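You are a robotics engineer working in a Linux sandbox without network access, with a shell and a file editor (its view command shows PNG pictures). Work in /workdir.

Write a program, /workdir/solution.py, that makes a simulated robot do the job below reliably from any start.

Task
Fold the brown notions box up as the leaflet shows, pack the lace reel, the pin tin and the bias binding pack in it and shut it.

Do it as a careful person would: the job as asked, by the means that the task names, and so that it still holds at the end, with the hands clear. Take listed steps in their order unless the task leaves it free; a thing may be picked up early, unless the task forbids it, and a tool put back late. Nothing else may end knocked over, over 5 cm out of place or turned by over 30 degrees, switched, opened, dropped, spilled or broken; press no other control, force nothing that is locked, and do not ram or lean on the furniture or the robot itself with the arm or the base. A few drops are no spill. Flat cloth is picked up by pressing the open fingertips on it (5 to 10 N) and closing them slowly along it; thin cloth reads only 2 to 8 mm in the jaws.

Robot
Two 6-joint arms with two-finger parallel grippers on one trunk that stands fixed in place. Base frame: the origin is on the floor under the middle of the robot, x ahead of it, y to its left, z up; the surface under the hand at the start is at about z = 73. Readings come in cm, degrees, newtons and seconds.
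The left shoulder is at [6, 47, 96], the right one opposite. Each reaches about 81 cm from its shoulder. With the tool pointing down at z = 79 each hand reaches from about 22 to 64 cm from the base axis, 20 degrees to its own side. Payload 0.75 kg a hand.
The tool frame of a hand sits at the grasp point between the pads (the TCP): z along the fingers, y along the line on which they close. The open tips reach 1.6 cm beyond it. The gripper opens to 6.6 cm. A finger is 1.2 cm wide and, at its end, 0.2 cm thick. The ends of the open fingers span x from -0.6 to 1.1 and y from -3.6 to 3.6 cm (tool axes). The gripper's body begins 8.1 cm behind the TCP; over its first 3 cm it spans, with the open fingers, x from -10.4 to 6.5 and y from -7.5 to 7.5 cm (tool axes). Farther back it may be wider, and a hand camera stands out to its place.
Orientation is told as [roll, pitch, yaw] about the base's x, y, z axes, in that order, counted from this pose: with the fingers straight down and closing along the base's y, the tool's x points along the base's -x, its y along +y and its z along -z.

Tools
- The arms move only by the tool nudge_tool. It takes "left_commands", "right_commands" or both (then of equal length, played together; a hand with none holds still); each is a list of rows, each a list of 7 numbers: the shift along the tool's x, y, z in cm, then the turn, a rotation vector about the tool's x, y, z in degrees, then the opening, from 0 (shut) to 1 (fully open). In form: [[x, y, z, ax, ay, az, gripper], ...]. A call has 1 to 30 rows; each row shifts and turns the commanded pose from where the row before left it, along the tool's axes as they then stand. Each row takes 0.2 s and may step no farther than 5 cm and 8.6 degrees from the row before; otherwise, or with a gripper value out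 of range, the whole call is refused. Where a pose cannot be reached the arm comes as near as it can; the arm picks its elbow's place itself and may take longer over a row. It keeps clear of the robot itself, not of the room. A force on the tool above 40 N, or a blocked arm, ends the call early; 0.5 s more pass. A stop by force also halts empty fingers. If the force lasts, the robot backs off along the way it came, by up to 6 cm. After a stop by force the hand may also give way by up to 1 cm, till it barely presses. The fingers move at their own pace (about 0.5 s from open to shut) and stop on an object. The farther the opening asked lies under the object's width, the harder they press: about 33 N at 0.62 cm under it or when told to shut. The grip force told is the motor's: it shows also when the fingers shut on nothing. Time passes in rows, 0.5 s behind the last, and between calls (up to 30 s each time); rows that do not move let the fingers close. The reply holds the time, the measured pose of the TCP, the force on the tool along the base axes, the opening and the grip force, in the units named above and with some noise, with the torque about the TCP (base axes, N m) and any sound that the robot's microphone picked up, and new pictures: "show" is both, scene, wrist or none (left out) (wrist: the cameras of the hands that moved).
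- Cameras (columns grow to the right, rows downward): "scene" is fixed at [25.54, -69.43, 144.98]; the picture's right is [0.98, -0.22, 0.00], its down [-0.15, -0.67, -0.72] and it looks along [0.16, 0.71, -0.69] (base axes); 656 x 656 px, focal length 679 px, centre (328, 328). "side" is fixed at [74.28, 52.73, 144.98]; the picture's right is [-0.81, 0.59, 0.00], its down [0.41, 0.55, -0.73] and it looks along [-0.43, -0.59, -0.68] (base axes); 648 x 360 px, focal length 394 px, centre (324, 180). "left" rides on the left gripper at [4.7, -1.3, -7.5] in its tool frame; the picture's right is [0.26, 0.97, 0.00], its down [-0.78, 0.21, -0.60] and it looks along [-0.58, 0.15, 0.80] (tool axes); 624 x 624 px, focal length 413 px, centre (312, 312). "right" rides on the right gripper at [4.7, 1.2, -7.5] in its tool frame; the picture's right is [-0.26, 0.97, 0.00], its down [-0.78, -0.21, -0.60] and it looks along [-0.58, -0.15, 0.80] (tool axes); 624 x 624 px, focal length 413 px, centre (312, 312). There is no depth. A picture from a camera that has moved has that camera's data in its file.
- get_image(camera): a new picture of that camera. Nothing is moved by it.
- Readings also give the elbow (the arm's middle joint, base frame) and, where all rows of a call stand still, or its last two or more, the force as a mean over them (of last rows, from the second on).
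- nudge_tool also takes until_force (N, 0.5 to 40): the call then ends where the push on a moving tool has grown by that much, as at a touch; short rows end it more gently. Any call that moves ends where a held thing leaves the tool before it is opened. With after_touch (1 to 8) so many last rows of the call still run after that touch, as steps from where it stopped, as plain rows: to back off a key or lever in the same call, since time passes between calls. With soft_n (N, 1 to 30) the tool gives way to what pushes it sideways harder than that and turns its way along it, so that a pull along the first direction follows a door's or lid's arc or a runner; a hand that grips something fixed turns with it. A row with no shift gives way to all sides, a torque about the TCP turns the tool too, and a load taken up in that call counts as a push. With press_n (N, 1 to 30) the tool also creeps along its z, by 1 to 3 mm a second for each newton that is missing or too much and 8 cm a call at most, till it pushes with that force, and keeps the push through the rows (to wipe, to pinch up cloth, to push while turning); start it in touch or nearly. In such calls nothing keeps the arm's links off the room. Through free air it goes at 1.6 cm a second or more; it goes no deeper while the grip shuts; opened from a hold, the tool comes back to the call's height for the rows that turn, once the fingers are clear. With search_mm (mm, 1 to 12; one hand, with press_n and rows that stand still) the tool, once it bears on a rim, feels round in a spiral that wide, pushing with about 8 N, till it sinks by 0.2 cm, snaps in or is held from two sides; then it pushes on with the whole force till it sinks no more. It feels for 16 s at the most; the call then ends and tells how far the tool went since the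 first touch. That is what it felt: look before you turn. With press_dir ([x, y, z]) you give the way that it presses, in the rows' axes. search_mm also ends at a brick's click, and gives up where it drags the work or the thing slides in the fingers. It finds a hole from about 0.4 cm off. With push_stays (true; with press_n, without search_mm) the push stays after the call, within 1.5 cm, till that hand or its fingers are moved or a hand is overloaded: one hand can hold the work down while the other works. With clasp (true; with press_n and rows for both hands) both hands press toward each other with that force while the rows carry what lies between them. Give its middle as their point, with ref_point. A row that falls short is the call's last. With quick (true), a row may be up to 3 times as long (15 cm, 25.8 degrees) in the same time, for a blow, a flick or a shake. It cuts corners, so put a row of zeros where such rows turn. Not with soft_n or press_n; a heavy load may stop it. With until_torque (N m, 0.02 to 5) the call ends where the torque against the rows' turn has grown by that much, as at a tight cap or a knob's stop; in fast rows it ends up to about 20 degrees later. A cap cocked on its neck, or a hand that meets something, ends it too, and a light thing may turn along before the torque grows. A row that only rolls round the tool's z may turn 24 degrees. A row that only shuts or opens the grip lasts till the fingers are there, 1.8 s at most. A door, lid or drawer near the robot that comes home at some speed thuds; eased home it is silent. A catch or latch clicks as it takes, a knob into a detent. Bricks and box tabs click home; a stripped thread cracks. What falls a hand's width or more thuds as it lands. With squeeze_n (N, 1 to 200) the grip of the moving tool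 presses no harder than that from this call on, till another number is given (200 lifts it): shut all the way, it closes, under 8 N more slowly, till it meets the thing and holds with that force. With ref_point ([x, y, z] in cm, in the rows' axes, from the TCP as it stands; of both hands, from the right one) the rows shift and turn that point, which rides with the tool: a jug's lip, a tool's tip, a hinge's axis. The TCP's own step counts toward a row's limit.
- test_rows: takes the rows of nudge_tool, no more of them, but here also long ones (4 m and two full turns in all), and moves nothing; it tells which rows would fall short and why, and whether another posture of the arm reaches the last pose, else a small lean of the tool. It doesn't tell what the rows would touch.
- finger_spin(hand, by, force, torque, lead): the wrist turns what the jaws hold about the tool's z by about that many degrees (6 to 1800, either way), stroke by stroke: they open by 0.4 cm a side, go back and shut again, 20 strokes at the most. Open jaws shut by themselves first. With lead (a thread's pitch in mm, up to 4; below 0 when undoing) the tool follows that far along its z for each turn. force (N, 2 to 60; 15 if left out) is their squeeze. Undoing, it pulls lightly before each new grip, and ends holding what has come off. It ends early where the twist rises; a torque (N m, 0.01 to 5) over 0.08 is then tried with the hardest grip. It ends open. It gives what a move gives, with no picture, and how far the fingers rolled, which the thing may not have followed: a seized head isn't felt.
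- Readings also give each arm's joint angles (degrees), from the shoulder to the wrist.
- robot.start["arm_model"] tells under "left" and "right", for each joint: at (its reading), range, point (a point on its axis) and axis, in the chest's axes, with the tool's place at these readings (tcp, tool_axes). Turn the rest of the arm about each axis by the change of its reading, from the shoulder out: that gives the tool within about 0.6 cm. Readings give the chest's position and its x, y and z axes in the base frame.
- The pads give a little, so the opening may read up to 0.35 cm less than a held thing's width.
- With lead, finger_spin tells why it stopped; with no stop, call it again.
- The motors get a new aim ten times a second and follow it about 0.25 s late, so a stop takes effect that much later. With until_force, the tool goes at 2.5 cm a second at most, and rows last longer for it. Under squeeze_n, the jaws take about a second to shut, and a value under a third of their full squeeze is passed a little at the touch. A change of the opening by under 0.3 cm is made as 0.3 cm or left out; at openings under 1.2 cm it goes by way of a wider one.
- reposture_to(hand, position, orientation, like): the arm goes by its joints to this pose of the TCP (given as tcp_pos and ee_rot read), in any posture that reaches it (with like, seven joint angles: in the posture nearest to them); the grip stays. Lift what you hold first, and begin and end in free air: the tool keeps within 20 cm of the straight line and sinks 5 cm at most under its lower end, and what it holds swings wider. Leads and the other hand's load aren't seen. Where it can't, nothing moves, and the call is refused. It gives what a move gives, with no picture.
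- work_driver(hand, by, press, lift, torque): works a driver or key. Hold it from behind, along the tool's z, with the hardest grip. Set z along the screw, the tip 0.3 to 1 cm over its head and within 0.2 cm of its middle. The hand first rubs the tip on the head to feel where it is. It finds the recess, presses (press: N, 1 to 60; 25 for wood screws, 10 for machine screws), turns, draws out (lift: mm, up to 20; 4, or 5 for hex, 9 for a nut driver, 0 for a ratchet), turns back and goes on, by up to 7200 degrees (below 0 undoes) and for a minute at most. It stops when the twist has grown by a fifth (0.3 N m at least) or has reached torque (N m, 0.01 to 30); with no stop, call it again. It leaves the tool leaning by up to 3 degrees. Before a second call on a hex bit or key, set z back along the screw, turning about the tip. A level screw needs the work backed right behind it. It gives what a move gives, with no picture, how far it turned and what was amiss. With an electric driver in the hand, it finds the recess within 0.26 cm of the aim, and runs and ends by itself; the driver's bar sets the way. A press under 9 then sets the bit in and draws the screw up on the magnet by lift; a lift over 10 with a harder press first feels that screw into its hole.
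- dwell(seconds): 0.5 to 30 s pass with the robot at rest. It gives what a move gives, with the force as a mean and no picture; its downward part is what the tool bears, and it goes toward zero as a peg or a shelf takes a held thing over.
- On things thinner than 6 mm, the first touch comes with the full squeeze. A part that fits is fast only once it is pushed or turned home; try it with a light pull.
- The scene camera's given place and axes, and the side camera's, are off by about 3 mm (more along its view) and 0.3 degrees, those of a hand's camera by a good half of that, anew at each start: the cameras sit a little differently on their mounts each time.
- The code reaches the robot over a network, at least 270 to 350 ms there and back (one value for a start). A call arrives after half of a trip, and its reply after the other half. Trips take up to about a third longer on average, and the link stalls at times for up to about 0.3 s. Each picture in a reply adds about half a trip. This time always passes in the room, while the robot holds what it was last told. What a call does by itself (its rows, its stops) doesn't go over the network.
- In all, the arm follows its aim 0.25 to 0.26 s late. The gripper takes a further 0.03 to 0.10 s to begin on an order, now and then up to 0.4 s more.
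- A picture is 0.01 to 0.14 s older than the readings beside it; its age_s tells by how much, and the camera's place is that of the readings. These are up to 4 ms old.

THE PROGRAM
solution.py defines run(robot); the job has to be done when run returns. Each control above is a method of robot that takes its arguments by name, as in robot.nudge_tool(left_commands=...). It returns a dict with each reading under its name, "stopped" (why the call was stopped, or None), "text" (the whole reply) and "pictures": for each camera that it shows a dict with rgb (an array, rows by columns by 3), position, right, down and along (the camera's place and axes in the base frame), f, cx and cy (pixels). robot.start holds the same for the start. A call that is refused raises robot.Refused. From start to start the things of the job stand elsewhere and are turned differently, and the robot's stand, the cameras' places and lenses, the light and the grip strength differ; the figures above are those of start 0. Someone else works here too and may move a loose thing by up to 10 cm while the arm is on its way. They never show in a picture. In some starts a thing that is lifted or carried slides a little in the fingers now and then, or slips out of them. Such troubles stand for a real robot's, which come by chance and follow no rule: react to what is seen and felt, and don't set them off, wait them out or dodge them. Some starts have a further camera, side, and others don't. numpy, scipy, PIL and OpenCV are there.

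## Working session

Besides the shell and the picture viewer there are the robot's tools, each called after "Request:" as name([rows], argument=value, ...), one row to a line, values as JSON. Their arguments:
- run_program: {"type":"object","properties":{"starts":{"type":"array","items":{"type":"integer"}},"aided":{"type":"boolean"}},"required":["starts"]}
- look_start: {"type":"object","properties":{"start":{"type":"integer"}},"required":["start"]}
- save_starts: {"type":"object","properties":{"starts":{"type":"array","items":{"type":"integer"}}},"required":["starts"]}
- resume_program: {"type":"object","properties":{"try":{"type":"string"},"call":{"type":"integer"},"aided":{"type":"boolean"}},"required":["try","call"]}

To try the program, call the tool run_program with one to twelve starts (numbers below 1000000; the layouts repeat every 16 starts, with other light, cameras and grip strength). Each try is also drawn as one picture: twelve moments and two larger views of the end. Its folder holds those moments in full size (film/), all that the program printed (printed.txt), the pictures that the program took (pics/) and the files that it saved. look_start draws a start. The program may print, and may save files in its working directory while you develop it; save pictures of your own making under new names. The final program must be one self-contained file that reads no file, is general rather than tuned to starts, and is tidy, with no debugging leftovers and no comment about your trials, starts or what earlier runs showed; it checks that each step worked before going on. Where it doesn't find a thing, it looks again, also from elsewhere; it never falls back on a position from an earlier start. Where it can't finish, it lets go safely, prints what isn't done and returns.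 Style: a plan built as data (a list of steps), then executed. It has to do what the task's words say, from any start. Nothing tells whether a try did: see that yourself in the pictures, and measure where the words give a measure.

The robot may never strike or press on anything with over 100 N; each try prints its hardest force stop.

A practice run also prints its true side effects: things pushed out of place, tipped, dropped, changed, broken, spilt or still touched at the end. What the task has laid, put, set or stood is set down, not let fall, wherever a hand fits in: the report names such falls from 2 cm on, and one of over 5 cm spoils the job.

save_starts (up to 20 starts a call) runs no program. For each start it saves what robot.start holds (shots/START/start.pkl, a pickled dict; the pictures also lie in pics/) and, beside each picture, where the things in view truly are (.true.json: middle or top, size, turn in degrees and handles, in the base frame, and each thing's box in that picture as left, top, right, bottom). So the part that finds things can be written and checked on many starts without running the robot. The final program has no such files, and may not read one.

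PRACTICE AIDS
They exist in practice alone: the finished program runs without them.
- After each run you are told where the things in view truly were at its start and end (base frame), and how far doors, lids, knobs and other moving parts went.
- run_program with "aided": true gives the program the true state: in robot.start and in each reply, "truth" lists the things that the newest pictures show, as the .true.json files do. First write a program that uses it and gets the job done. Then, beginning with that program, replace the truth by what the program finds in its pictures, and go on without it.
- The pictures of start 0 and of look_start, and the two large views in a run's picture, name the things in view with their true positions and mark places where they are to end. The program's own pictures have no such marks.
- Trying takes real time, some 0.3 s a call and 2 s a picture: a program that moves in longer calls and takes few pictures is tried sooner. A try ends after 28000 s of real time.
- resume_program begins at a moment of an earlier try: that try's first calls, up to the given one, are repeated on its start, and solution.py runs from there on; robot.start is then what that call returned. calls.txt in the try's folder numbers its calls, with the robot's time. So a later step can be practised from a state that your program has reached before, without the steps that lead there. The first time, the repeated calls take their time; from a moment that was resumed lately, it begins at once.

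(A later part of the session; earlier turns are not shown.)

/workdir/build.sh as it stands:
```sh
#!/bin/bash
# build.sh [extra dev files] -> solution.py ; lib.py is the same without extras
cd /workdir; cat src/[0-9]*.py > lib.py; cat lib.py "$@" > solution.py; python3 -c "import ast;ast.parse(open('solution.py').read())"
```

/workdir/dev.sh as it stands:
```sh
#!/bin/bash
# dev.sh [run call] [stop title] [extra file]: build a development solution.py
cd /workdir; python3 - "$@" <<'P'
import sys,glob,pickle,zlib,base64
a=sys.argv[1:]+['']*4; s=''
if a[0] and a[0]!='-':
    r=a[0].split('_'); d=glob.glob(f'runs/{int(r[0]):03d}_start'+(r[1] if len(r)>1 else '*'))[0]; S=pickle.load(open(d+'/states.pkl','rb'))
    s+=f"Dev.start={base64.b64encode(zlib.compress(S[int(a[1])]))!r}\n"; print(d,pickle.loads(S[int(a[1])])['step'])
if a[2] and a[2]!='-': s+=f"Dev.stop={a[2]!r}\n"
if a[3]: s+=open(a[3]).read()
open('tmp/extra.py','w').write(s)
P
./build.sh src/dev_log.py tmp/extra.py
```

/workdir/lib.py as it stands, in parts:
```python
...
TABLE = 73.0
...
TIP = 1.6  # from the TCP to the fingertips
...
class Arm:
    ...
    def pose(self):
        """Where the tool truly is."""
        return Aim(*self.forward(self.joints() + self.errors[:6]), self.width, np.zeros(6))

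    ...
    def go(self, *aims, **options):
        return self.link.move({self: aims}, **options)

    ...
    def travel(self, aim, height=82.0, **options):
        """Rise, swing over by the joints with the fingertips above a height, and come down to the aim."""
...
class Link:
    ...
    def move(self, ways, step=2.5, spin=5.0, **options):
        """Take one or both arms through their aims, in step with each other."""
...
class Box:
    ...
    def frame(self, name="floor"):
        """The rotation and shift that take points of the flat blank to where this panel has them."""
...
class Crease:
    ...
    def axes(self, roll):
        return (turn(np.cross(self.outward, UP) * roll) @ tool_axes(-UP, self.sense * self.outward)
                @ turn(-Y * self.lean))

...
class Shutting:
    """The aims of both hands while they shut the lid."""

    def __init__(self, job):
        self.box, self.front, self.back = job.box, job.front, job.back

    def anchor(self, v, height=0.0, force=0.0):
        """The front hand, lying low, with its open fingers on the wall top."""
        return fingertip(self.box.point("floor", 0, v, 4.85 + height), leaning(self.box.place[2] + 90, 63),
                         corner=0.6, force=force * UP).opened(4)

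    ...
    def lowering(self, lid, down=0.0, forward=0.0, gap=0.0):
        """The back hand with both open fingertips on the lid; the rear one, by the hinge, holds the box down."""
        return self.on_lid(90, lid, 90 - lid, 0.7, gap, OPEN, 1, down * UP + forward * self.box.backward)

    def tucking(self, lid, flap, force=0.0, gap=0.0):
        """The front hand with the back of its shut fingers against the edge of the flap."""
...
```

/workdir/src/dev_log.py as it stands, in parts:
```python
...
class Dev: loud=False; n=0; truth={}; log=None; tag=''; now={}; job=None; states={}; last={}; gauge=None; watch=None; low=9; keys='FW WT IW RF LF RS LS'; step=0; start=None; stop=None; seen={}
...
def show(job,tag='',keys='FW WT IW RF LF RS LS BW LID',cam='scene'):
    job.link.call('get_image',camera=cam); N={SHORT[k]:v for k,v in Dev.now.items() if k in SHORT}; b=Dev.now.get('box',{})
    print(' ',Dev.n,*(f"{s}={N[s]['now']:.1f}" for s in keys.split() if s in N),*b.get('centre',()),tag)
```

```bash
cd /workdir; tail -12 runs/121_start43/log.txt; grep "shut the" runs/121_start43/trace.txt | cut -c1-170 | sed 's/shut the lid//; s/ pn= / /'; cat dev/tr.sh
```

```text
356:crease the far wing #370 t=785 [38.  -6.6  0.3] [ 0.3 -0.5 -0.7] RW=90
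370:crease the near wing #378 t=811 [ 38.9  -9.4 -14.8] [ 0.3 -0.3 -0.8] LW=58
378:crease the near wing #392 t=846 [ 38.5  -9.2 -13.2] [ 0.3 -0.3 -0.2] LW=89
392:crease the flap #400 t=868 [37.9 -6.6  0.5] [ 0.2 -0.3 -0.5] BW=27/28 LID=3 FL=48/48
400:stand the box ready for pa #408 t=884 [38.2  0.2  0.9] [ 0.5 -0.3 -0.1] WT=91/86! IW=90/93!
408:pack the lace reel #423 t=915 [38.   0.1  0.8] [ 0.3 -0.4 -0.2] LB=87/89 WT=91/86!
423:pack the pin tin #438 t=944 [38.2  0.2  0.8] [ 0.5 -0.3 -0.2] WT=91/86! IW=89/93! RW=93/93
438:pack the bias binding pack #453 t=977 [38.   0.1  0.8] [ 0.3 -0.4 -0.2] WT=91/86! IW=89/93!
453:shut the lid #482 t=1050 [38.1  0.   0.5] [ 0.4 -0.3 -0.5] RS=92/89 BW=49/29! LID=55/51! FL=56/19!
482:shut the lid #515 t=1136 [38.1 -0.1  0.7] [ 0.4 -0.3 -0.3] FL=57/17!
515:shut the lid #548 t=1220 [39.3 -1.  -0.5] [ 0.4 -0.4 -0.5] RS=93/90! IW=90/86! BW=88/52! LID=94/94 LW=85/89 FL=87/85
The box is folded, packed and shut.
454  l rows=3 tip=[36.24  3.02 94.49] off=[-0.11  0.15 -0.51] rot=[ 0.4  0.3 -0.4] F=[-0. -0. -6.] w=6.61 g=0.0  
455  l rows=13 tip=[31.21 24.21 93.3 ] off=[-0.05 -0.01 -0.04] rot=[ 0.1  0.  -0.2] F=[ 0. -1.  4.] w=6.61 g=0.1  
457  l rows=2 tip=[31.07 24.28 94.85] off=[-0.19  0.05 -0.15] rot=[ 0.3  0.3 -0.2] F=[ 0.  0. -6.] w=6.61 g=0.1  
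458  l rows=7 tip=[29.99 33.01 97.36] off=[-0.    0.01 -0.04] rot=[ 0.   0.2 -0.1] F=[ 5. -4. -0.] w=6.61 g=0.0  
459  r rows=13 tip=[36.12 -2.81 91.59] off=[-0.1  -0.16  0.03] rot=[-0.3 -0.2  0.1] F=[1. 1. 4.] w=6.61 g=0.0  
461  r rows=25 tip=[38.25 -5.63 81.55] off=[ 0.02 -0.07  0.02] rot=[-0.2 -0.5  0.3] F=[-4. -2.  3.] w=3.91 g=0.1  
462  r rows=8 tip=[38.34 -5.38 78.9 ] off=[0.11 0.18 0.35] rot=[ 0.7 -0.2  0. ] F=[-5. -2. 23.] w=3.91 g=0.0  
463  l rows=13 tip=[37.79 26.45 81.6 ] off=[-0.01  0.04  0.04] rot=[ 0.4  0.1 -0.1] F=[2. 1. 3.] w=0.61 g=0.1  
464  l rows=23 tip=[37.98  5.14 81.48] off=[-0.09 -0.04 -0.05] rot=[ 0.3  0.  -0.2] F=[-5.  7.  5.] w=6.61 g=0.1  
465  l rows=5 tip=[37.91  3.65 80.  ] off=[-0.18  0.01 -0.03] rot=[-0.1  0.7  0.4] F=[-8. 10.  7.] w=6.57 g=0.1  
466  l rows=2 tip=[37.91  3.66 79.96] off=[-0.18  0.02 -0.06] rot=[0.2 0.5 0.3] F=[-3.  6. 18.] w=6.54 g=0.1  
467  r rows=9 tip=[ 38.21 -12.69  79.35] off=[-0.11 -0.12 -0.18] rot=[-0.2  0.1  0.1] F=[ 6.  4. -8.] w=3.91 g=0.1  
468  l rows=1 tip=[37.91  3.54 79.8 ] off=[-0.18  0.01 -0.04] rot=[-0.2  0.6  0.2] F=[-7. 10. 20.] w=6.5 g=0.0  
469  r rows=1 tip=[ 38.21 -13.69  80.87] off=[-0.11 -0.12 -0.16] rot=[-0.2 -0.2  0.3] F=[ 6.  3. -7.] w=3.91 g=0.1  
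470  r rows=30 tip=[ 36.52 -13.    79.31] off=[-1.62 -0.53 -0.99] rot=[ 3.9  5.3 10.9] F=[-4. -6.  1.] w=0.0 g=5.4  
471  r rows=3 tip=[ 38.28 -12.46  80.32] off=[-0.04  0.1   0.03] rot=[ 0.1 -0.1  0.2] F=[-1. -2. -3.] w=0.0 g=5.4  
472  r rows=5 tip=[38.11 -9.84 80.21] off=[-0.17 -0.08 -0.07] rot=[-0.3 -0.   0.1] F=[-6. -8.  1.] w=0.0 g=5.7  
473  l rows=15 tip=[37.92  3.33 79.57] off=[-0.18 -0.17 -0.21] rot=[-0.   0.4 -0. ] F=[-6. 10. 19.] w=6.54 g=0.1  
473  r rows=15 tip=[37.19 -4.12 79.75] off=[-1.03  1.19  0.65] rot=[ 0.5 -0.6  1.5] F=[ 8.  8. -5.] w=0.0 g=5.5  
474  l rows=4 tip=[37.91  3.06 78.96] off=[-0.2  -0.16 -0.11] rot=[-0.2  0.1  0.2] F=[-4. 12. 20.] w=6.57 g=0.1  
474  r rows=4 tip=[37.19 -4.49 79.84] off=[-1.03  1.25  0.73] rot=[ 0.5 -0.6  1.4] F=[ 8.  7. -5.] w=0.0 g=4.7  
475  l rows=4 tip=[37.92  3.03 78.83] off=[-0.19 -0.14 -0.1 ] rot=[-0.2  0.3  0.1] F=[-6. 10. 22.] w=6.54 g=0.0  
475  r rows=4 tip=[ 38.26 -10.9   79.68] off=[-0.03 -0.14 -0.02] rot=[-0.2 -0.   0.1] F=[ 6.  6. -6.] w=0.0 g=4.8  
476  l rows=4 tip=[37.94  2.85 78.3 ] off=[-0.17 -0.19  0.34] rot=[-0.7  0.2  0. ] F=[-11.  14.  24.] w=6.5 g=0.0  
477  l rows=17 tip=[38.08 15.75 86.26] off=[ 0.14 -0.08 -0.12] rot=[-0.2 -0.  -0. ] F=[ 8. -5. -5.] w=6.61 g=0.0  
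478  l rows=4 tip=[37.74 15.95 94.77] off=[-0.19  0.12 -0.23] rot=[ 0.1  0.2 -0.2] F=[ 0. -1. -6.] w=6.61 g=0.0  
479  l rows=10 tip=[30.06 32.92 97.44] off=[ 0.06 -0.07  0.04] rot=[-0.3 -0.   0.4] F=[ 7. -4.  1.] w=6.61 g=0.2  
480  r rows=7 tip=[ 38.27 -11.05  94.97] off=[-0.02 -0.29 -0.03] rot=[-0.2  0.2 -0.3] F=[ 2.  2. -5.] w=0.0 g=5.1  
481  r rows=15 tip=[ 38.38 -14.18  91.38] off=[0.04 0.03 0.61] rot=[-0.2 -0.2  0.3] F=[0. 0. 3.] w=6.57 g=0.0  
483  r rows=3 tip=[ 38.18 -14.36  94.78] off=[-0.16 -0.15 -0.21] rot=[-0.4  0.   0.2] F=[ 2.  0. -6.] w=6.57 g=0.1  
484  r rows=16 tip=[ 29.88 -32.94  97.52] off=[-0.12  0.07  0.12] rot=[-0.1  0.   0.2] F=[6. 4. 1.] w=6.57 g=0.1  
485  r rows=17 tip=[ 38.06 -14.55  90.71] off=[-0.18 -0.2  -0.05] rot=[-0.2 -0.1 -0. ] F=[ 1. -1.  3.] w=6.57 g=0.1  
487  r rows=3 tip=[ 38.05 -14.51  94.8 ] off=[-0.18 -0.15 -0.2 ] rot=[-0.4  0.4  0.2] F=[ 0.  1. -5.] w=6.57 g=0.0  
488  r rows=16 tip=[ 29.93 -33.    97.43] off=[-0.07  0.    0.03] rot=[0.1 0.1 0.3] F=[7. 4. 1.] w=6.57 g=0.1  
489  l rows=8 tip=[32.28 15.17 98.68] off=[-0.27 -0.04 -0.33] rot=[0.4 0.3 0.2] F=[-6.  7. -3.] w=6.61 g=0.1  
491  l rows=8 tip=[30.07 32.97 97.38] off=[ 0.06 -0.03 -0.02] rot=[-0.  -0.3 -0.4] F=[ 8. -5.  0.] w=6.61 g=0.2  
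492  r rows=13 tip=[35.83 -2.69 91.7 ] off=[-0.3   0.    0.13] rot=[-0.3 -0.1  0.4] F=[1. 1. 4.] w=6.57 g=0.0  
494  r rows=25 tip=[38.14 -5.95 81.47] off=[-0.17 -0.16 -0.06] rot=[-0.4 -0.3  0.3] F=[-5. -2.  4.] w=4.14 g=0.2  
495  r rows=8 tip=[38.31 -5.61 78.85] off=[-0.01  0.16  0.3 ] rot=[ 0.8 -0.1  0.1] F=[-4. -0. 22.] w=4.14 g=0.1  
496  l rows=14 tip=[38.11 16.24 85.67] off=[ 0.05 -0.06 -0.11] rot=[ 0.2 -0.1 -0.3] F=[ 2. -1.  3.] w=6.61 g=0.1  
497  l rows=14 tip=[38.12  3.98 80.92] off=[-0.09  0.14  0.29] rot=[-0.2  0.5  0.4] F=[-11.  14.  17.] w=6.54 g=0.1  
498  l rows=5 tip=[38.11  3.24 80.04] off=[-0.1  -0.18  0.01] rot=[-0.4  0.2  0.3] F=[-7.  7.  7.] w=6.57 g=0.1  
499  l rows=2 tip=[38.12  3.22 80.  ] off=[-0.09 -0.2  -0.02] rot=[-0.2  0.1 -0. ] F=[-2.  4. 19.] w=6.54 g=0.1  
500  r rows=9 tip=[ 38.23 -12.81  79.33] off=[-0.17 -0.03 -0.2 ] rot=[-0.1 -0.2  0.1] F=[ 6.  3. -8.] w=4.14 g=0.0  
501  l rows=1 tip=[38.11  3.06 79.6 ] off=[-0.11 -0.26 -0.24] rot=[0.  0.1 0. ] F=[-5.  7. 19.] w=6.46 g=0.1  
502  r rows=1 tip=[ 38.19 -13.82  80.86] off=[-0.22 -0.04 -0.18] rot=[-0.1 -0.2  0. ] F=[ 5.  3. -7.] w=4.14 g=0.2  
503  r rows=30 tip=[ 36.38 -13.36  80.47] off=[-1.84 -0.48 -1.12] rot=[ 4.   5.6 11. ] F=[ 0.  1. -6.] w=0.0 g=9.2  
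504  r rows=3 tip=[ 38.18 -13.2   81.5 ] off=[-0.22 -0.21 -0.07] rot=[-0.4  0.2  0.1] F=[ 1.  0. -6.] w=0.0 g=9.2  
505  r rows=5 tip=[ 38.11 -10.5   81.47] off=[-0.26 -0.31 -0.1 ] rot=[-0.4 -0.  -0. ] F=[-6. -8.  1.] w=0.0 g=8.6  
506  l rows=18 tip=[38.09  2.98 79.58] off=[-0.12 -0.3  -0.21] rot=[-0.5 -0.  -0.2] F=[-4.  7. 17.] w=6.5 g=0.2  
506  r rows=18 tip=[37.21 -4.33 79.88] off=[-1.1   1.19  0.77] rot=[ 0.6 -0.6  1.4] F=[ 7.  7. -5.] w=0.0 g=9.7  
507  l rows=4 tip=[38.1   2.71 78.95] off=[-0.11 -0.29 -0.11] rot=[-0.2  0.2 -0.1] F=[-4.  9. 18.] w=6.57 g=0.0  
507  r rows=4 tip=[37.24 -4.71 79.89] off=[-1.06  1.25  0.79] rot=[ 0.5 -0.3  1.7] F=[ 7.  8. -5.] w=0.0 g=9.3  
508  l rows=4 tip=[38.09  2.7  78.84] off=[-0.13 -0.26 -0.09] rot=[-0.4  0.1 -0.2] F=[-4.  7. 18.] w=6.54 g=0.1  
508  r rows=4 tip=[ 38.1  -11.04  79.58] off=[-0.27 -0.06 -0.12] rot=[-0.4  0.1  0.2] F=[ 8.  6. -6.] w=0.0 g=9.2  
509  l rows=4 tip=[38.14  2.55 78.28] off=[-0.07 -0.28  0.32] rot=[-0.9  0.4 -0.1] F=[-12.  15.  24.] w=6.5 g=0.1  
510  l rows=17 tip=[38.13 15.49 86.24] off=[ 0.05 -0.13 -0.14] rot=[ 0.1 -0.1 -0.3] F=[ 8. -5. -5.] w=6.61 g=0.1  
511  l rows=4 tip=[38.01 15.7  94.77] off=[-0.06  0.07 -0.22] rot=[ 0.1  0.4 -0.3] F=[-1. -1. -7.] w=6.61 g=0.1  
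512  l rows=10 tip=[30.17 32.86 97.43] off=[ 0.17 -0.13  0.02] rot=[-0.4  0.   0.1] F=[ 8. -5.  2.] w=6.61 g=0.1  
513  r rows=7 tip=[ 38.24 -11.14  94.94] off=[-0.14 -0.17 -0.06] rot=[-0.2  0.  -0. ] F=[ 1.  2. -5.] w=0.0 g=9.7  
514  r rows=15 tip=[ 38.22 -14.52  91.54] off=[-0.2  -0.1   0.77] rot=[-0.2 -0.4  0.5] F=[0. 0. 2.] w=6.54 g=0.1  
516  r rows=3 tip=[ 38.22 -14.66  94.88] off=[-0.19 -0.24 -0.12] rot=[-0.3  0.1 -0.1] F=[ 1.  1. -6.] w=6.54 g=0.1  
517  r rows=16 tip=[ 29.84 -33.05  97.55] off=[-0.17 -0.04  0.15] rot=[-0.2 -0.3  0.2] F=[5. 4. 1.] w=6.54 g=0.1  
518  r rows=17 tip=[ 38.3  -14.57  90.86] off=[ 0.05 -0.06  0.09] rot=[-0.4 -0.2  0. ] F=[ 1. -0.  4.] w=6.54 g=0.0  
520  r rows=3 tip=[ 38.13 -14.64  94.84] off=[-0.11 -0.12 -0.15] rot=[-0.5  0.   0.4] F=[ 1.  1. -5.] w=6.54 g=0.0  
521  r rows=16 tip=[ 29.9  -32.97  97.49] off=[-0.09  0.03  0.09] rot=[-0.2  0.1  0.3] F=[6. 4. 1.] w=6.54 g=0.0  
522  l rows=8 tip=[32.4  15.09 98.75] off=[-0.07  0.24 -0.15] rot=[ 0.2  0.1 -0.2] F=[-5.  8. -2.] w=6.61 g=0.1  
524  l rows=8 tip=[30.23 32.9  97.45] off=[ 0.22 -0.11  0.05] rot=[ 0.2 -0.1 -0.1] F=[ 6. -5.  1.] w=6.61 g=0.1  
525  r rows=13 tip=[36.44 -2.7  91.57] off=[-0.22  0.17  0.01] rot=[-0.4 -0.1  0.2] F=[-0.  1.  4.] w=6.54 g=0.0  
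527  r rows=25 tip=[38.15 -5.87 81.74] off=[-0.13  0.05  0.21] rot=[-0.1 -0.5  0.2] F=[-0.  0.  4.] w=4.14 g=0.1  
528  r rows=8 tip=[38.2  -5.68 78.85] off=[-0.09  0.23  0.3 ] rot=[ 0.7 -0.2  0. ] F=[ 0. -0. 23.] w=4.14 g=0.1  
529  l rows=14 tip=[38.33 15.91 85.05] off=[ 0.16 -0.04 -0.02] rot=[ 0.4 -0.2 -0.2] F=[2. 0. 4.] w=6.61 g=0.1  
530  l rows=14 tip=[41.56  3.78 80.52] off=[3.22 1.49 1.75] rot=[-1.5 -1.3  3.8] F=[-5. 20. 26.] w=6.42 g=0.1  
531  l rows=6 tip=[38.06  3.11 79.81] off=[-0.18 -0.17 -0.21] rot=[-0.2  0.2  0.1] F=[-7.  8.  5.] w=6.57 g=0.2  
532  l rows=2 tip=[38.03  3.05 79.78] off=[-0.19 -0.23 -0.24] rot=[ 0.1  0.3 -0.2] F=[-3.  5. 15.] w=6.5 g=0.2  
533  r rows=9 tip=[ 38.02 -13.02  79.42] off=[-0.3  -0.1  -0.11] rot=[-0.1 -0.   0.1] F=[ 5.  3. -8.] w=4.14 g=0.1  
534  l rows=1 tip=[38.04  2.86 79.63] off=[-0.19 -0.3  -0.21] rot=[-0.5  0.4  0.2] F=[-5.  7. 19.] w=6.46 g=0.1  
535  r rows=1 tip=[ 38.   -13.98  81.02] off=[-0.33 -0.05 -0.01] rot=[-0.3 -0.1  0.1] F=[ 6.  2. -8.] w=4.14 g=0.1  
536  r rows=30 tip=[ 36.37 -13.18  78.89] off=[-1.78 -0.57 -0.92] rot=[ 4.   5.4 10.5] F=[-5. -7.  3.] w=0.0 g=11.0  
537  r rows=3 tip=[ 38.21 -12.78  79.66] off=[-0.1  -0.07 -0.14] rot=[-0.1  0.1  0.2] F=[-4. -4. -1.] w=0.0 g=10.0  
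538  r rows=5 tip=[ 38.48 -11.08  79.37] off=[ 0.19 -1.14 -0.43] rot=[-1.3  0.6 -0.6] F=[-10. -15.   2.] w=0.0 g=10.4  
539  l rows=13 tip=[38.33  3.05 79.55] off=[ 0.1  -0.09 -0.22] rot=[0.  0.6 0.9] F=[-3. 10. 18.] w=6.5 g=0.1  
539  r rows=13 tip=[37.62 -5.25 79.1 ] off=[-0.66  0.44  0.  ] rot=[-0.3  0.1  0.8] F=[ 8.  6. -8.] w=0.0 g=10.2  
540  l rows=4 tip=[38.33  2.66 78.98] off=[ 0.1  -0.19 -0.09] rot=[-0.5  0.7  0.9] F=[-5. 12. 19.] w=6.5 g=0.1  
540  r rows=4 tip=[37.67 -6.08 78.81] off=[-0.6   0.05 -0.28] rot=[-0.7  0.4  0.7] F=[  8.   4. -10.] w=0.0 g=10.8  
541  l rows=4 tip=[38.33  2.65 78.83] off=[ 0.09 -0.17 -0.1 ] rot=[-0.2  0.2  0.7] F=[-4.  8. 19.] w=6.57 g=0.0  
541  r rows=4 tip=[ 38.14 -11.1   79.62] off=[-0.17  0.02 -0.08] rot=[-0.1  0.2  0.2] F=[ 7.  6. -6.] w=0.0 g=10.9  
542  l rows=4 tip=[38.33  2.44 77.96] off=[ 0.09 -0.25  0.  ] rot=[-0.3  0.3  0.6] F=[-5.  8. 21.] w=6.57 g=0.0  
543  l rows=17 tip=[38.16 15.34 86.26] off=[-0.02 -0.14 -0.11] rot=[ 0.1 -0.1 -0.2] F=[ 8. -5. -6.] w=6.61 g=0.2  
544  l rows=4 tip=[38.03 15.44 94.76] off=[-0.14 -0.04 -0.24] rot=[-0.1  0.1 -0.2] F=[ 1. -2. -6.] w=6.61 g=0.1  
545  l rows=9 tip=[30.04 32.93 97.44] off=[ 0.04 -0.05  0.04] rot=[-0.5 -0.1  0.2] F=[ 6. -4.  2.] w=6.61 g=0.2  
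546  r rows=7 tip=[ 38.22 -11.41  94.82] off=[-0.09 -0.28 -0.18] rot=[-0.5  0.1 -0.2] F=[ 1.  1. -4.] w=0.0 g=10.7  
547  r rows=15 tip=[ 38.13 -14.56  91.49] off=[-0.21  0.    0.73] rot=[-0.2 -0.2  0.1] F=[0. 1. 3.] w=6.57 g=0.2  
549  l rows=8 tip=[ 29.93  33.06 100.18] off=[-0.06  0.05 -0.22] rot=[ 0.1  0.5 -0. ] F=[ 1.  1. -6.] w=6.61 g=0.0  
550  r rows=8 tip=[ 38.08 -15.81  93.38] off=[-0.26  0.02 -0.11] rot=[-0.3  0.1  0.2] F=[ 1.  2. -6.] w=6.57 g=0.0  
551  r rows=2 tip=[ 38.05 -15.9   94.94] off=[-0.28 -0.07 -0.06] rot=[-0.3  0.1  0.2] F=[ 1.  1. -6.] w=6.57 g=0.1  
552  l rows=2 tip=[30.04 32.89 97.26] off=[ 0.05 -0.12 -0.14] rot=[ 0.1  0.1 -0.1] F=[ 0. -0.  5.] w=6.61 g=0.0  
553  r rows=17 tip=[ 29.88 -32.95  97.48] off=[-0.12  0.05  0.08] rot=[-0.   0.1  0.3] F=[7. 3. 0.] w=6.57 g=0.0  
#!/bin/bash
# tr.sh run from to
awk -v a=$2 -v b=$3 '$1>=a && $1<=b' /workdir/runs/$1/trace.txt | sed -E 's/^([0-9]+) .{13,14} ([lr] rows)/\1 \2/; s/ pn= / /; s/\[ +/[/g; s/ +/ /g; s/ \]/]/g' | cut -c1-175
```

```bash
cd /workdir; cat > tmp/x5.py <<'E'
Dev.loud=True
def tuck_flap(job):
    front, back, aims, flap = job.front, job.back, Shutting(job), job.box["flap"]
    def S(t):
        p=front.pose(); b=back.pose()
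        ax,o=job.box.frame()
        tip=ax.T@(p.position+TIP*p.axes[:,2]-o); r=[ax.T@(b.position+b.axes@[0,f*b.width/2,TIP]-o) for f in (-1,1)]
        show(job,f'{t} F{tip[1:].round(1)} B{r[0][1:].round(1)}{r[1][1:].round(1)}','BW LID FL',cam='scene')
    S('raised')
    back.go(aims.lowering(61, 12, 3)); S('61')
    front.go(aims.anchor(-6), aims.anchor(-6.2, 0.6), aims.anchor(-9, 0.6), aims.anchor(-13, 1)); S('anchor off')
    back.go(aims.lowering(64, 15, 3)); S('64')
    front.go(aims.anchor(-14, 2.5))
    front.travel(aims.tucking(64, flap, gap=3.5), TABLE + 6)
    front.go(*[aims.tucking(64, flap, gap=0.7)] * 4); S('gap')
    def through(*stages):
        for stage in stages:
            job.link.move({front: [aims.tucking(*stage[:3])], back: [aims.lowering(stage[3], 15, stage[4])]}, step=0.35); S(stage[:2])
    through((64, flap + 6, 1.5, 64, 3), (64, 70, 3.5, 64, 4), (64, 85, 5.5, 64, 5), (64, 100, 6.5, 64, 5), (65, 108, 6.5, 65, 5))
    raise Stop
E
./dev.sh 121_43 453 - tmp/x5.py
```

```text
runs/121_start43 shut the lid
```

Request:
resume_program(try="runs/121_start43", call=453, aided=true)

```text
start 43: the program ran to its end; ended at 1043 s after 35 calls; force stops 0; side effects: none; picture: runs/124_start43/film.png
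truly, at the start (base frame, cm): brown notions box middle [41.5, 4.6, 73.1], turned -34.0 degrees; lace reel middle [48.5, 40.4, 73.9], turned -113.0 degrees; brown notions box inside top [41.6, 4.7, 73.3], turned -34.0 degrees; pin tin middle [56.6, -18.8, 73.9], turned -37.0 degrees; bias binding pack middle [62.7, 37.3, 73.8], turned -102.0 degrees; brown notions box left lid wing middle [43.5, 25.5, 73.1], turned to 0.0 degrees (shut 90.0, open 0.0); brown notions box lid flap middle [56.3, 26.6, 73.1], turned to 0.0 degrees (shut 90.0, open 0.0); brown notions box left back ear middle [37.5, 18.5, 73.1], turned to 0.0 degrees (shut 90.0, open 0.0); brown notions box left front ear middle [27.1, 2.9, 73.1], turned to -0.0 degrees (shut 90.0, open 0.0); brown notions box lid middle [51.7, 19.6, 73.1], turned to -0.0 degrees (shut 90.0, open 0.0); brown notions box wall top middle [34.8, -5.4, 73.1], turned to -0.0 degrees (shut 90.0, open 0.0); brown notions box front wall middle [36.3, -3.1, 73.1], turned to -0.0 degrees (shut 90.0, open 0.0); brown notions box inner wall middle [33.3, -7.7, 73.1], turned to 0.0 degrees (shut 90.0, open 0.0); brown notions box left side middle [32.3, 10.8, 73.1], turned to 0.0 degrees (shut 90.0, open 0.0); brown notions box back wall middle [46.7, 12.3, 73.1], turned to -0.0 degrees (shut 90.0, open 0.0); brown notions box right front ear middle [45.4, -9.5, 73.1], turned to -0.0 degrees (shut 90.0, open 0.0)
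truly, at the end (base frame, cm): brown notions box middle [37.8, 1.0, 73.1], turned 1.0 degrees; lace reel middle [34.4, -1.8, 74.2], turned 167.0 degrees; brown notions box inside top [37.8, 1.2, 73.3], turned 1.0 degrees; pin tin middle [40.7, -0.6, 74.2], turned 25.0 degrees; bias binding pack middle [37.8, 4.4, 74.1], turned -179.0 degrees; brown notions box wall top middle [37.9, -5.6, 77.9], turned to 90.8 degrees (shut 90.0, open 0.0); brown notions box inner wall middle [37.9, -5.2, 75.6], turned to 88.3 degrees (shut 90.0, open 0.0); brown notions box front wall middle [37.9, -5.9, 75.6], turned to 89.4 degrees (shut 90.0, open 0.0); brown notions box lid middle [37.7, 11.4, 83.2], turned to 36.4 degrees (shut 90.0, open 0.0); brown notions box left front ear middle [32.1, -5.6, 75.6], turned to 89.6 degrees (shut 90.0, open 0.0); brown notions box lid flap middle [37.8, 10.1, 90.6], turned to 64.6 degrees (shut 90.0, open 0.0); brown notions box right front ear middle [43.7, -5.5, 75.6], turned to 89.6 degrees (shut 90.0, open 0.0); brown notions box left side middle [29.2, 0.9, 75.6], turned to 89.4 degrees (shut 90.0, open 0.0); brown notions box left lid wing middle [29.5, 9.6, 83.6], turned to 89.3 degrees (shut 90.0, open 0.0); brown notions box right lid wing middle [45.9, 9.7, 83.6], turned to 92.9 degrees (shut 90.0, open 0.0); brown notions box right side middle [46.5, 1.1, 75.6], turned to 89.4 degrees (shut 90.0, open 0.0)
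truly, parts that move: brown notions box left lid wing turns from 90 (shut) to 0 (open) degrees: 0 at the start, 0 to 156.9 on the way, 89.3 at the end; brown notions box lid flap turns from 90 (shut) to 0 (open) degrees: 0 at the start, 0 to 118.9 on the way, 64.6 at the end; brown notions box left back ear turns from 90 (shut) to 0 (open) degrees: 0 at the start, -16.3 to 155.1 on the way, 97.7 at the end; brown notions box left front ear turns from 90 (shut) to 0 (open) degrees: -0 at the start, -16.1 to 151.7 on the way, 89.6 at the end; brown notions box lid turns from 90 (shut) to 0 (open) degrees: -0 at the start, -0.8 to 64 on the way, 36.4 at the end; brown notions box wall top turns from 90 (shut) to 0 (open) degrees: -0 at the start, -0 to 90.9 on the way, 90.8 at the end; brown notions box front wall turns from 90 (shut) to 0 (open) degrees: -0 at the start, -0 to 90.6 on the way, 89.4 at the end; brown notions box inner wall turns from 90 (shut) to 0 (open) degrees: 0 at the start, -0.1 to 107.2 on the way, 88.3 at the end
  466 BW=90.6 LID=60.5 FL=48.3 37.7 0.5 73.1 raised F[-5.5  5.7] B[0.6 8.4][6.4 5.2]
  468 BW=90.7 LID=60.6 FL=48.3 37.7 0.5 73.1 61 F[-5.5  5.7] B[0.7 8.4][6.4 5.2]
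  470 BW=90.8 LID=61.0 FL=48.3 37.7 0.4 73.1 anchor off F[-12.8   6.2] B[0.6 8.4][6.3 5.2]
  472 BW=90.8 LID=63.3 FL=48.3 37.7 0.4 73.1 64 F[-12.8   6.2] B[0.4 8.1][6.3 5.2]
  477 BW=90.8 LID=63.8 FL=48.3 37.7 0.3 73.1 gap F[-9.9  7.1] B[0.3 8. ][6.2 5.2]
  479 BW=90.8 LID=63.3 FL=55.0 37.8 0.3 73.1 (64, np.float64(53.24876746969756)) F[-9.2  6.6] B[0.3 8. ][6.2 5.2]
  481 BW=90.8 LID=63.3 FL=71.0 37.8 0.3 73.1 (64, 70) F[-8.5  5.8] B[0.3 8. ][6.2 5.2]
  483 BW=90.8 LID=63.4 FL=89.7 37.8 0.3 73.1 (64, 85) F[-7.1  5.8] B[0.3 8. ][6.2 5.2]
  485 BW=90.8 LID=63.1 FL=109.5 37.8 0.3 73.1 (64, 100) F[-5.5  5.9] B[0.3 8.1][6.1 5.2]
  487 BW=90.8 LID=64.0 FL=118.9 37.8 0.3 73.1 (65, 108) F[-4.8  6. ] B[0.2 8. ][6.1 5.2]
453:shut the lid #488 t=1043 [38.1  0.2  0.8] [ 0.3 -0.1 -0.2] LB=88/98! RB=88/98! BW=48/91! LID=40/64! FL=47/119!
stop at 488
```

```bash
cd /workdir; dev/tr.sh 124_start43 454 490 | cut -c1-120; python3 - <<'E'
s=open('/workdir/tmp/x5.py').read()
s=s.replace("""        for stage in stages:
            job.link.move({front: [aims.tucking(*stage[:3])], back: [aims.lowering(stage[3], 15, stage[4])]}, step=0.35); S(stage[:2])
""","""        job.link.move({front: [aims.tucking(*stage[:3]) for stage in stages], back: [aims.lowering(stage[3], 15, stage[4]) for stage in stages]}, step=0.35); S('t')
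""").replace("; S('61')","").replace("; S('anchor off')","").replace("    S('raised')\n","").replace("; S('64')","")
open('/workdir/tmp/x6.py','w').write(s)
E
./dev.sh 121_43 453 - tmp/x6.py
```

```text
454 shut the lid l rows=3 tip=[36.24 3.02 94.44] off=[-0.12 0.15 -0.56] rot=[0.4 0.3 -0.4] F=[1. -1. -7.] w=6.61 g=0.0 
455 shut the lid l rows=13 tip=[31.23 24.16 93.32] off=[-0.03 -0.06 -0.02] rot=[-0.1 -0.1 0.] F=[1. -1. 4.] w=6.61 g=0.0
457 shut the lid l rows=2 tip=[31.07 24.28 94.9] off=[-0.19 0.06 -0.1] rot=[0.2 0.3 -0.2] F=[0. -1. -6.] w=6.61 g=0.1 
458 shut the lid l rows=7 tip=[30. 32.9 97.49] off=[-0.01 -0.09 0.09] rot=[-0.3 -0.3 -0.1] F=[8. -5. 1.] w=6.61 g=0.0 
459 shut the lid r rows=13 tip=[36.1 -2.7 91.59] off=[-0.1 -0.1 0.03] rot=[-0.3 -0.2 0.1] F=[0. 0. 3.] w=6.61 g=0.0 
461 shut the lid r rows=25 tip=[38.34 -5.52 81.7] off=[0.14 0.04 0.17] rot=[-0. -0.8 0.3] F=[0. 0. 3.] w=3.91 g=0.0 
462 shut the lid r rows=8 tip=[38.23 -5.33 78.91] off=[0.04 0.22 0.36] rot=[0.8 -0.1 0.1] F=[-3. -2. 26.] w=3.91 g=0.0 
463 shut the lid l rows=13 tip=[37.8 26.43 81.57] off=[0.02 0.05 -0.08] rot=[0.3 0.1 0.1] F=[1. 1. 3.] w=0.0 g=14.9 
464 shut the lid l rows=23 tip=[37.94 5.19 81.43] off=[-0.11 -0. -0.1] rot=[0.2 -0.2 -0.1] F=[-5. 6. 6.] w=6.61 g=0.4 
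465 shut the lid l rows=5 tip=[37.91 3.68 79.97] off=[-0.15 0.04 -0.05] rot=[-0.1 0.9 0.4] F=[-8. 10. 6.] w=6.61 g=0.2 
467 shut the lid l rows=2 tip=[37.92 3.7 79.93] off=[-0.14 0.05 -0.09] rot=[0.1 0.8 0.3] F=[-6. 10. 18.] w=6.54 g=0.0 
469 shut the lid r rows=9 tip=[38.25 -12.6 79.33] off=[-0.03 -0.04 -0.2] rot=[-0.3 -0.3 0.1] F=[5. 3. -8.] w=3.91 g=0.0 
471 shut the lid l rows=1 tip=[37.92 3.52 79.78] off=[-0.15 -0.02 -0.06] rot=[0. 0.6 0.3] F=[-6. 10. 20.] w=6.5 g=0.0 
473 shut the lid r rows=1 tip=[38.25 -13.63 80.82] off=[-0.05 -0.07 -0.21] rot=[-0.2 -0.2 0.2] F=[7. 4. -8.] w=3.91 g=0.
474 shut the lid r rows=30 tip=[36.54 -13.06 79.22] off=[-1.56 -0.6 -1.08] rot=[4.1 5.6 10.6] F=[-6. -5. 0.] w=0.0 g=5.4
475 shut the lid r rows=3 tip=[38.18 -12.52 80.08] off=[-0.11 0.03 -0.2] rot=[0. 0. 0.] F=[-0. -1. -6.] w=0.0 g=5.4 
476 shut the lid r rows=5 tip=[38.12 -9.77 80.24] off=[-0.13 -0.02 -0.05] rot=[-0.2 -0. 0.2] F=[-6. -7. 2.] w=0.0 g=5.6 
478 shut the lid l rows=3 tip=[37.94 3.42 79.77] off=[-0.13 -0.12 -0.07] rot=[0.1 0.5 0.1] F=[-4. 7. 21.] w=6.5 g=0.0 
478 shut the lid r rows=3 tip=[38.04 -9.04 79.77] off=[-0.2 -0.13 -0.14] rot=[-0.6 0.2 0.3] F=[-8. -11. 1.] w=0.0 g=4.8 
480 shut the lid l rows=4 tip=[37.95 3.42 79.78] off=[-0.12 -0.12 -0.06] rot=[0.1 0.5 0.1] F=[-4. 9. 22.] w=6.5 g=0.1 
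480 shut the lid r rows=4 tip=[38.08 -8.35 78.95] off=[-0.15 -0.11 -0.15] rot=[-0.7 0.1 0.5] F=[-8. -12. 1.] w=0.0 g=4.8
482 shut the lid l rows=3 tip=[37.95 3.43 79.77] off=[-0.11 -0.12 -0.06] rot=[0.2 0.4 0.2] F=[-2. 9. 23.] w=6.5 g=0.1 
482 shut the lid r rows=3 tip=[37.89 -6.91 78.98] off=[-0.33 0.21 -0.12] rot=[-0.1 -0. 0.7] F=[10. 8. -7.] w=0.0 g=5.5 
484 shut the lid l rows=3 tip=[37.96 3.36 79.78] off=[-0.11 -0.18 -0.06] rot=[-0.1 0.4 0.1] F=[-0. 6. 23.] w=6.54 g=0.0 
484 shut the lid r rows=3 tip=[37.63 -5.35 79.1] off=[-0.56 0.52 -0.] rot=[-0.2 -0.1 0.8] F=[9. 6. -8.] w=0.0 g=5.4 
486 shut the lid l rows=2 tip=[37.96 3.33 79.74] off=[-0.12 -0.17 -0.04] rot=[-0.2 0. 0.3] F=[-6. 11. 19.] w=6.54 g=0.1 
486 shut the lid r rows=2 tip=[37.52 -4.66 79.17] off=[-0.66 0.66 0.07] rot=[-0.1 -0.1 1.] F=[9. 6. -9.] w=0.0 g=5.5 
488 shut the lid l rows=15 tip=[37.96 15.74 86.2] off=[0.05 -0.1 -0.18] rot=[0. -0.1 0.] F=[8. -5. -5.] w=6.57 g=0.0 
runs/121_start43 shut the lid
```

Request:
resume_program(try="runs/121_start43", call=453, aided=true)

```text
start 43: the program ran to its end; ended at 1035 s after 23 calls; force stops 0; side effects: none; picture: runs/125_start43/film.png
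truly, at the start (base frame, cm): brown notions box middle [41.5, 4.6, 73.1], turned -34.0 degrees; lace reel middle [48.5, 40.4, 73.9], turned -113.0 degrees; brown notions box inside top [41.6, 4.7, 73.3], turned -34.0 degrees; pin tin middle [56.6, -18.8, 73.9], turned -37.0 degrees; bias binding pack middle [62.7, 37.3, 73.8], turned -102.0 degrees; brown notions box left lid wing middle [43.5, 25.5, 73.1], turned to 0.0 degrees (shut 90.0, open 0.0); brown notions box lid flap middle [56.3, 26.6, 73.1], turned to 0.0 degrees (shut 90.0, open 0.0); brown notions box left back ear middle [37.5, 18.5, 73.1], turned to 0.0 degrees (shut 90.0, open 0.0); brown notions box left front ear middle [27.1, 2.9, 73.1], turned to -0.0 degrees (shut 90.0, open 0.0); brown notions box lid middle [51.7, 19.6, 73.1], turned to -0.0 degrees (shut 90.0, open 0.0); brown notions box wall top middle [34.8, -5.4, 73.1], turned to -0.0 degrees (shut 90.0, open 0.0); brown notions box front wall middle [36.3, -3.1, 73.1], turned to -0.0 degrees (shut 90.0, open 0.0); brown notions box inner wall middle [33.3, -7.7, 73.1], turned to 0.0 degrees (shut 90.0, open 0.0); brown notions box left side middle [32.3, 10.8, 73.1], turned to 0.0 degrees (shut 90.0, open 0.0); brown notions box back wall middle [46.7, 12.3, 73.1], turned to -0.0 degrees (shut 90.0, open 0.0); brown notions box right front ear middle [45.4, -9.5, 73.1], turned to -0.0 degrees (shut 90.0, open 0.0)
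truly, at the end (base frame, cm): brown notions box middle [37.6, 1.3, 73.1], turned 0.0 degrees; lace reel middle [34.1, -1.5, 74.2], turned 166.0 degrees; brown notions box inside top [37.6, 1.4, 73.3], turned 0.0 degrees; pin tin middle [40.4, -0.4, 74.2], turned 24.0 degrees; bias binding pack middle [37.6, 4.6, 74.1], turned -180.0 degrees; brown notions box wall top middle [37.6, -5.3, 77.9], turned to 90.8 degrees (shut 90.0, open 0.0); brown notions box inner wall middle [37.6, -4.9, 75.6], turned to 88.3 degrees (shut 90.0, open 0.0); brown notions box front wall middle [37.6, -5.7, 75.6], turned to 89.4 degrees (shut 90.0, open 0.0); brown notions box lid middle [37.6, 11.2, 83.3], turned to 40.1 degrees (shut 90.0, open 0.0); brown notions box right front ear middle [43.3, -5.3, 75.6], turned to 89.6 degrees (shut 90.0, open 0.0); brown notions box lid flap middle [37.6, 9.4, 90.6], turned to 60.4 degrees (shut 90.0, open 0.0); brown notions box left side middle [28.9, 1.3, 75.6], turned to 89.3 degrees (shut 90.0, open 0.0); brown notions box left lid wing middle [29.4, 9.4, 83.5], turned to 89.3 degrees (shut 90.0, open 0.0); brown notions box right lid wing middle [45.7, 9.4, 83.5], turned to 92.9 degrees (shut 90.0, open 0.0); brown notions box right side middle [46.3, 1.3, 75.6], turned to 89.3 degrees (shut 90.0, open 0.0); brown notions box back wall middle [37.6, 9.7, 75.0], turned to 50.3 degrees (shut 90.0, open 0.0)
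truly, parts that move: brown notions box left lid wing turns from 90 (shut) to 0 (open) degrees: 0 at the start, 0 to 89.3 on the way, 89.3 at the end; brown notions box lid flap turns from 90 (shut) to 0 (open) degrees: 0 at the start, 0 to 114 on the way, 60.4 at the end; brown notions box left back ear turns from 90 (shut) to 0 (open) degrees: 0 at the start, 0 to 93.9 on the way, 93.9 at the end; brown notions box left front ear turns from 90 (shut) to 0 (open) degrees: -0 at the start, -0 to 89.6 on the way, 89.6 at the end; brown notions box lid turns from 90 (shut) to 0 (open) degrees: -0 at the start, -0.8 to 70.2 on the way, 40.1 at the end; brown notions box wall top turns from 90 (shut) to 0 (open) degrees: -0 at the start, -0 to 90.8 on the way, 90.8 at the end; brown notions box front wall turns from 90 (shut) to 0 (open) degrees: -0 at the start, -0 to 89.4 on the way, 89.4 at the end; brown notions box inner wall turns from 90 (shut) to 0 (open) degrees: 0 at the start, 0 to 93.1 on the way, 88.3 at the end
  473 BW=90.6 LID=70.2 FL=48.3 37.7 0.4 73.1 gap F[-10.   7.] B[0.4 8. ][6.2 5.1]
  475 BW=90.7 LID=64.4 FL=114.0 37.7 0.3 73.1 t F[-5.2  6. ] B[0.3 8. ][6.2 5.2]
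453:shut the lid #476 t=1035 [38.1  0.1  0.8] [ 0.4 -0.2 -0.2] LB=88/94! RB=88/94! BW=48/91! LID=40/64! FL=48/114!
stop at 476
```

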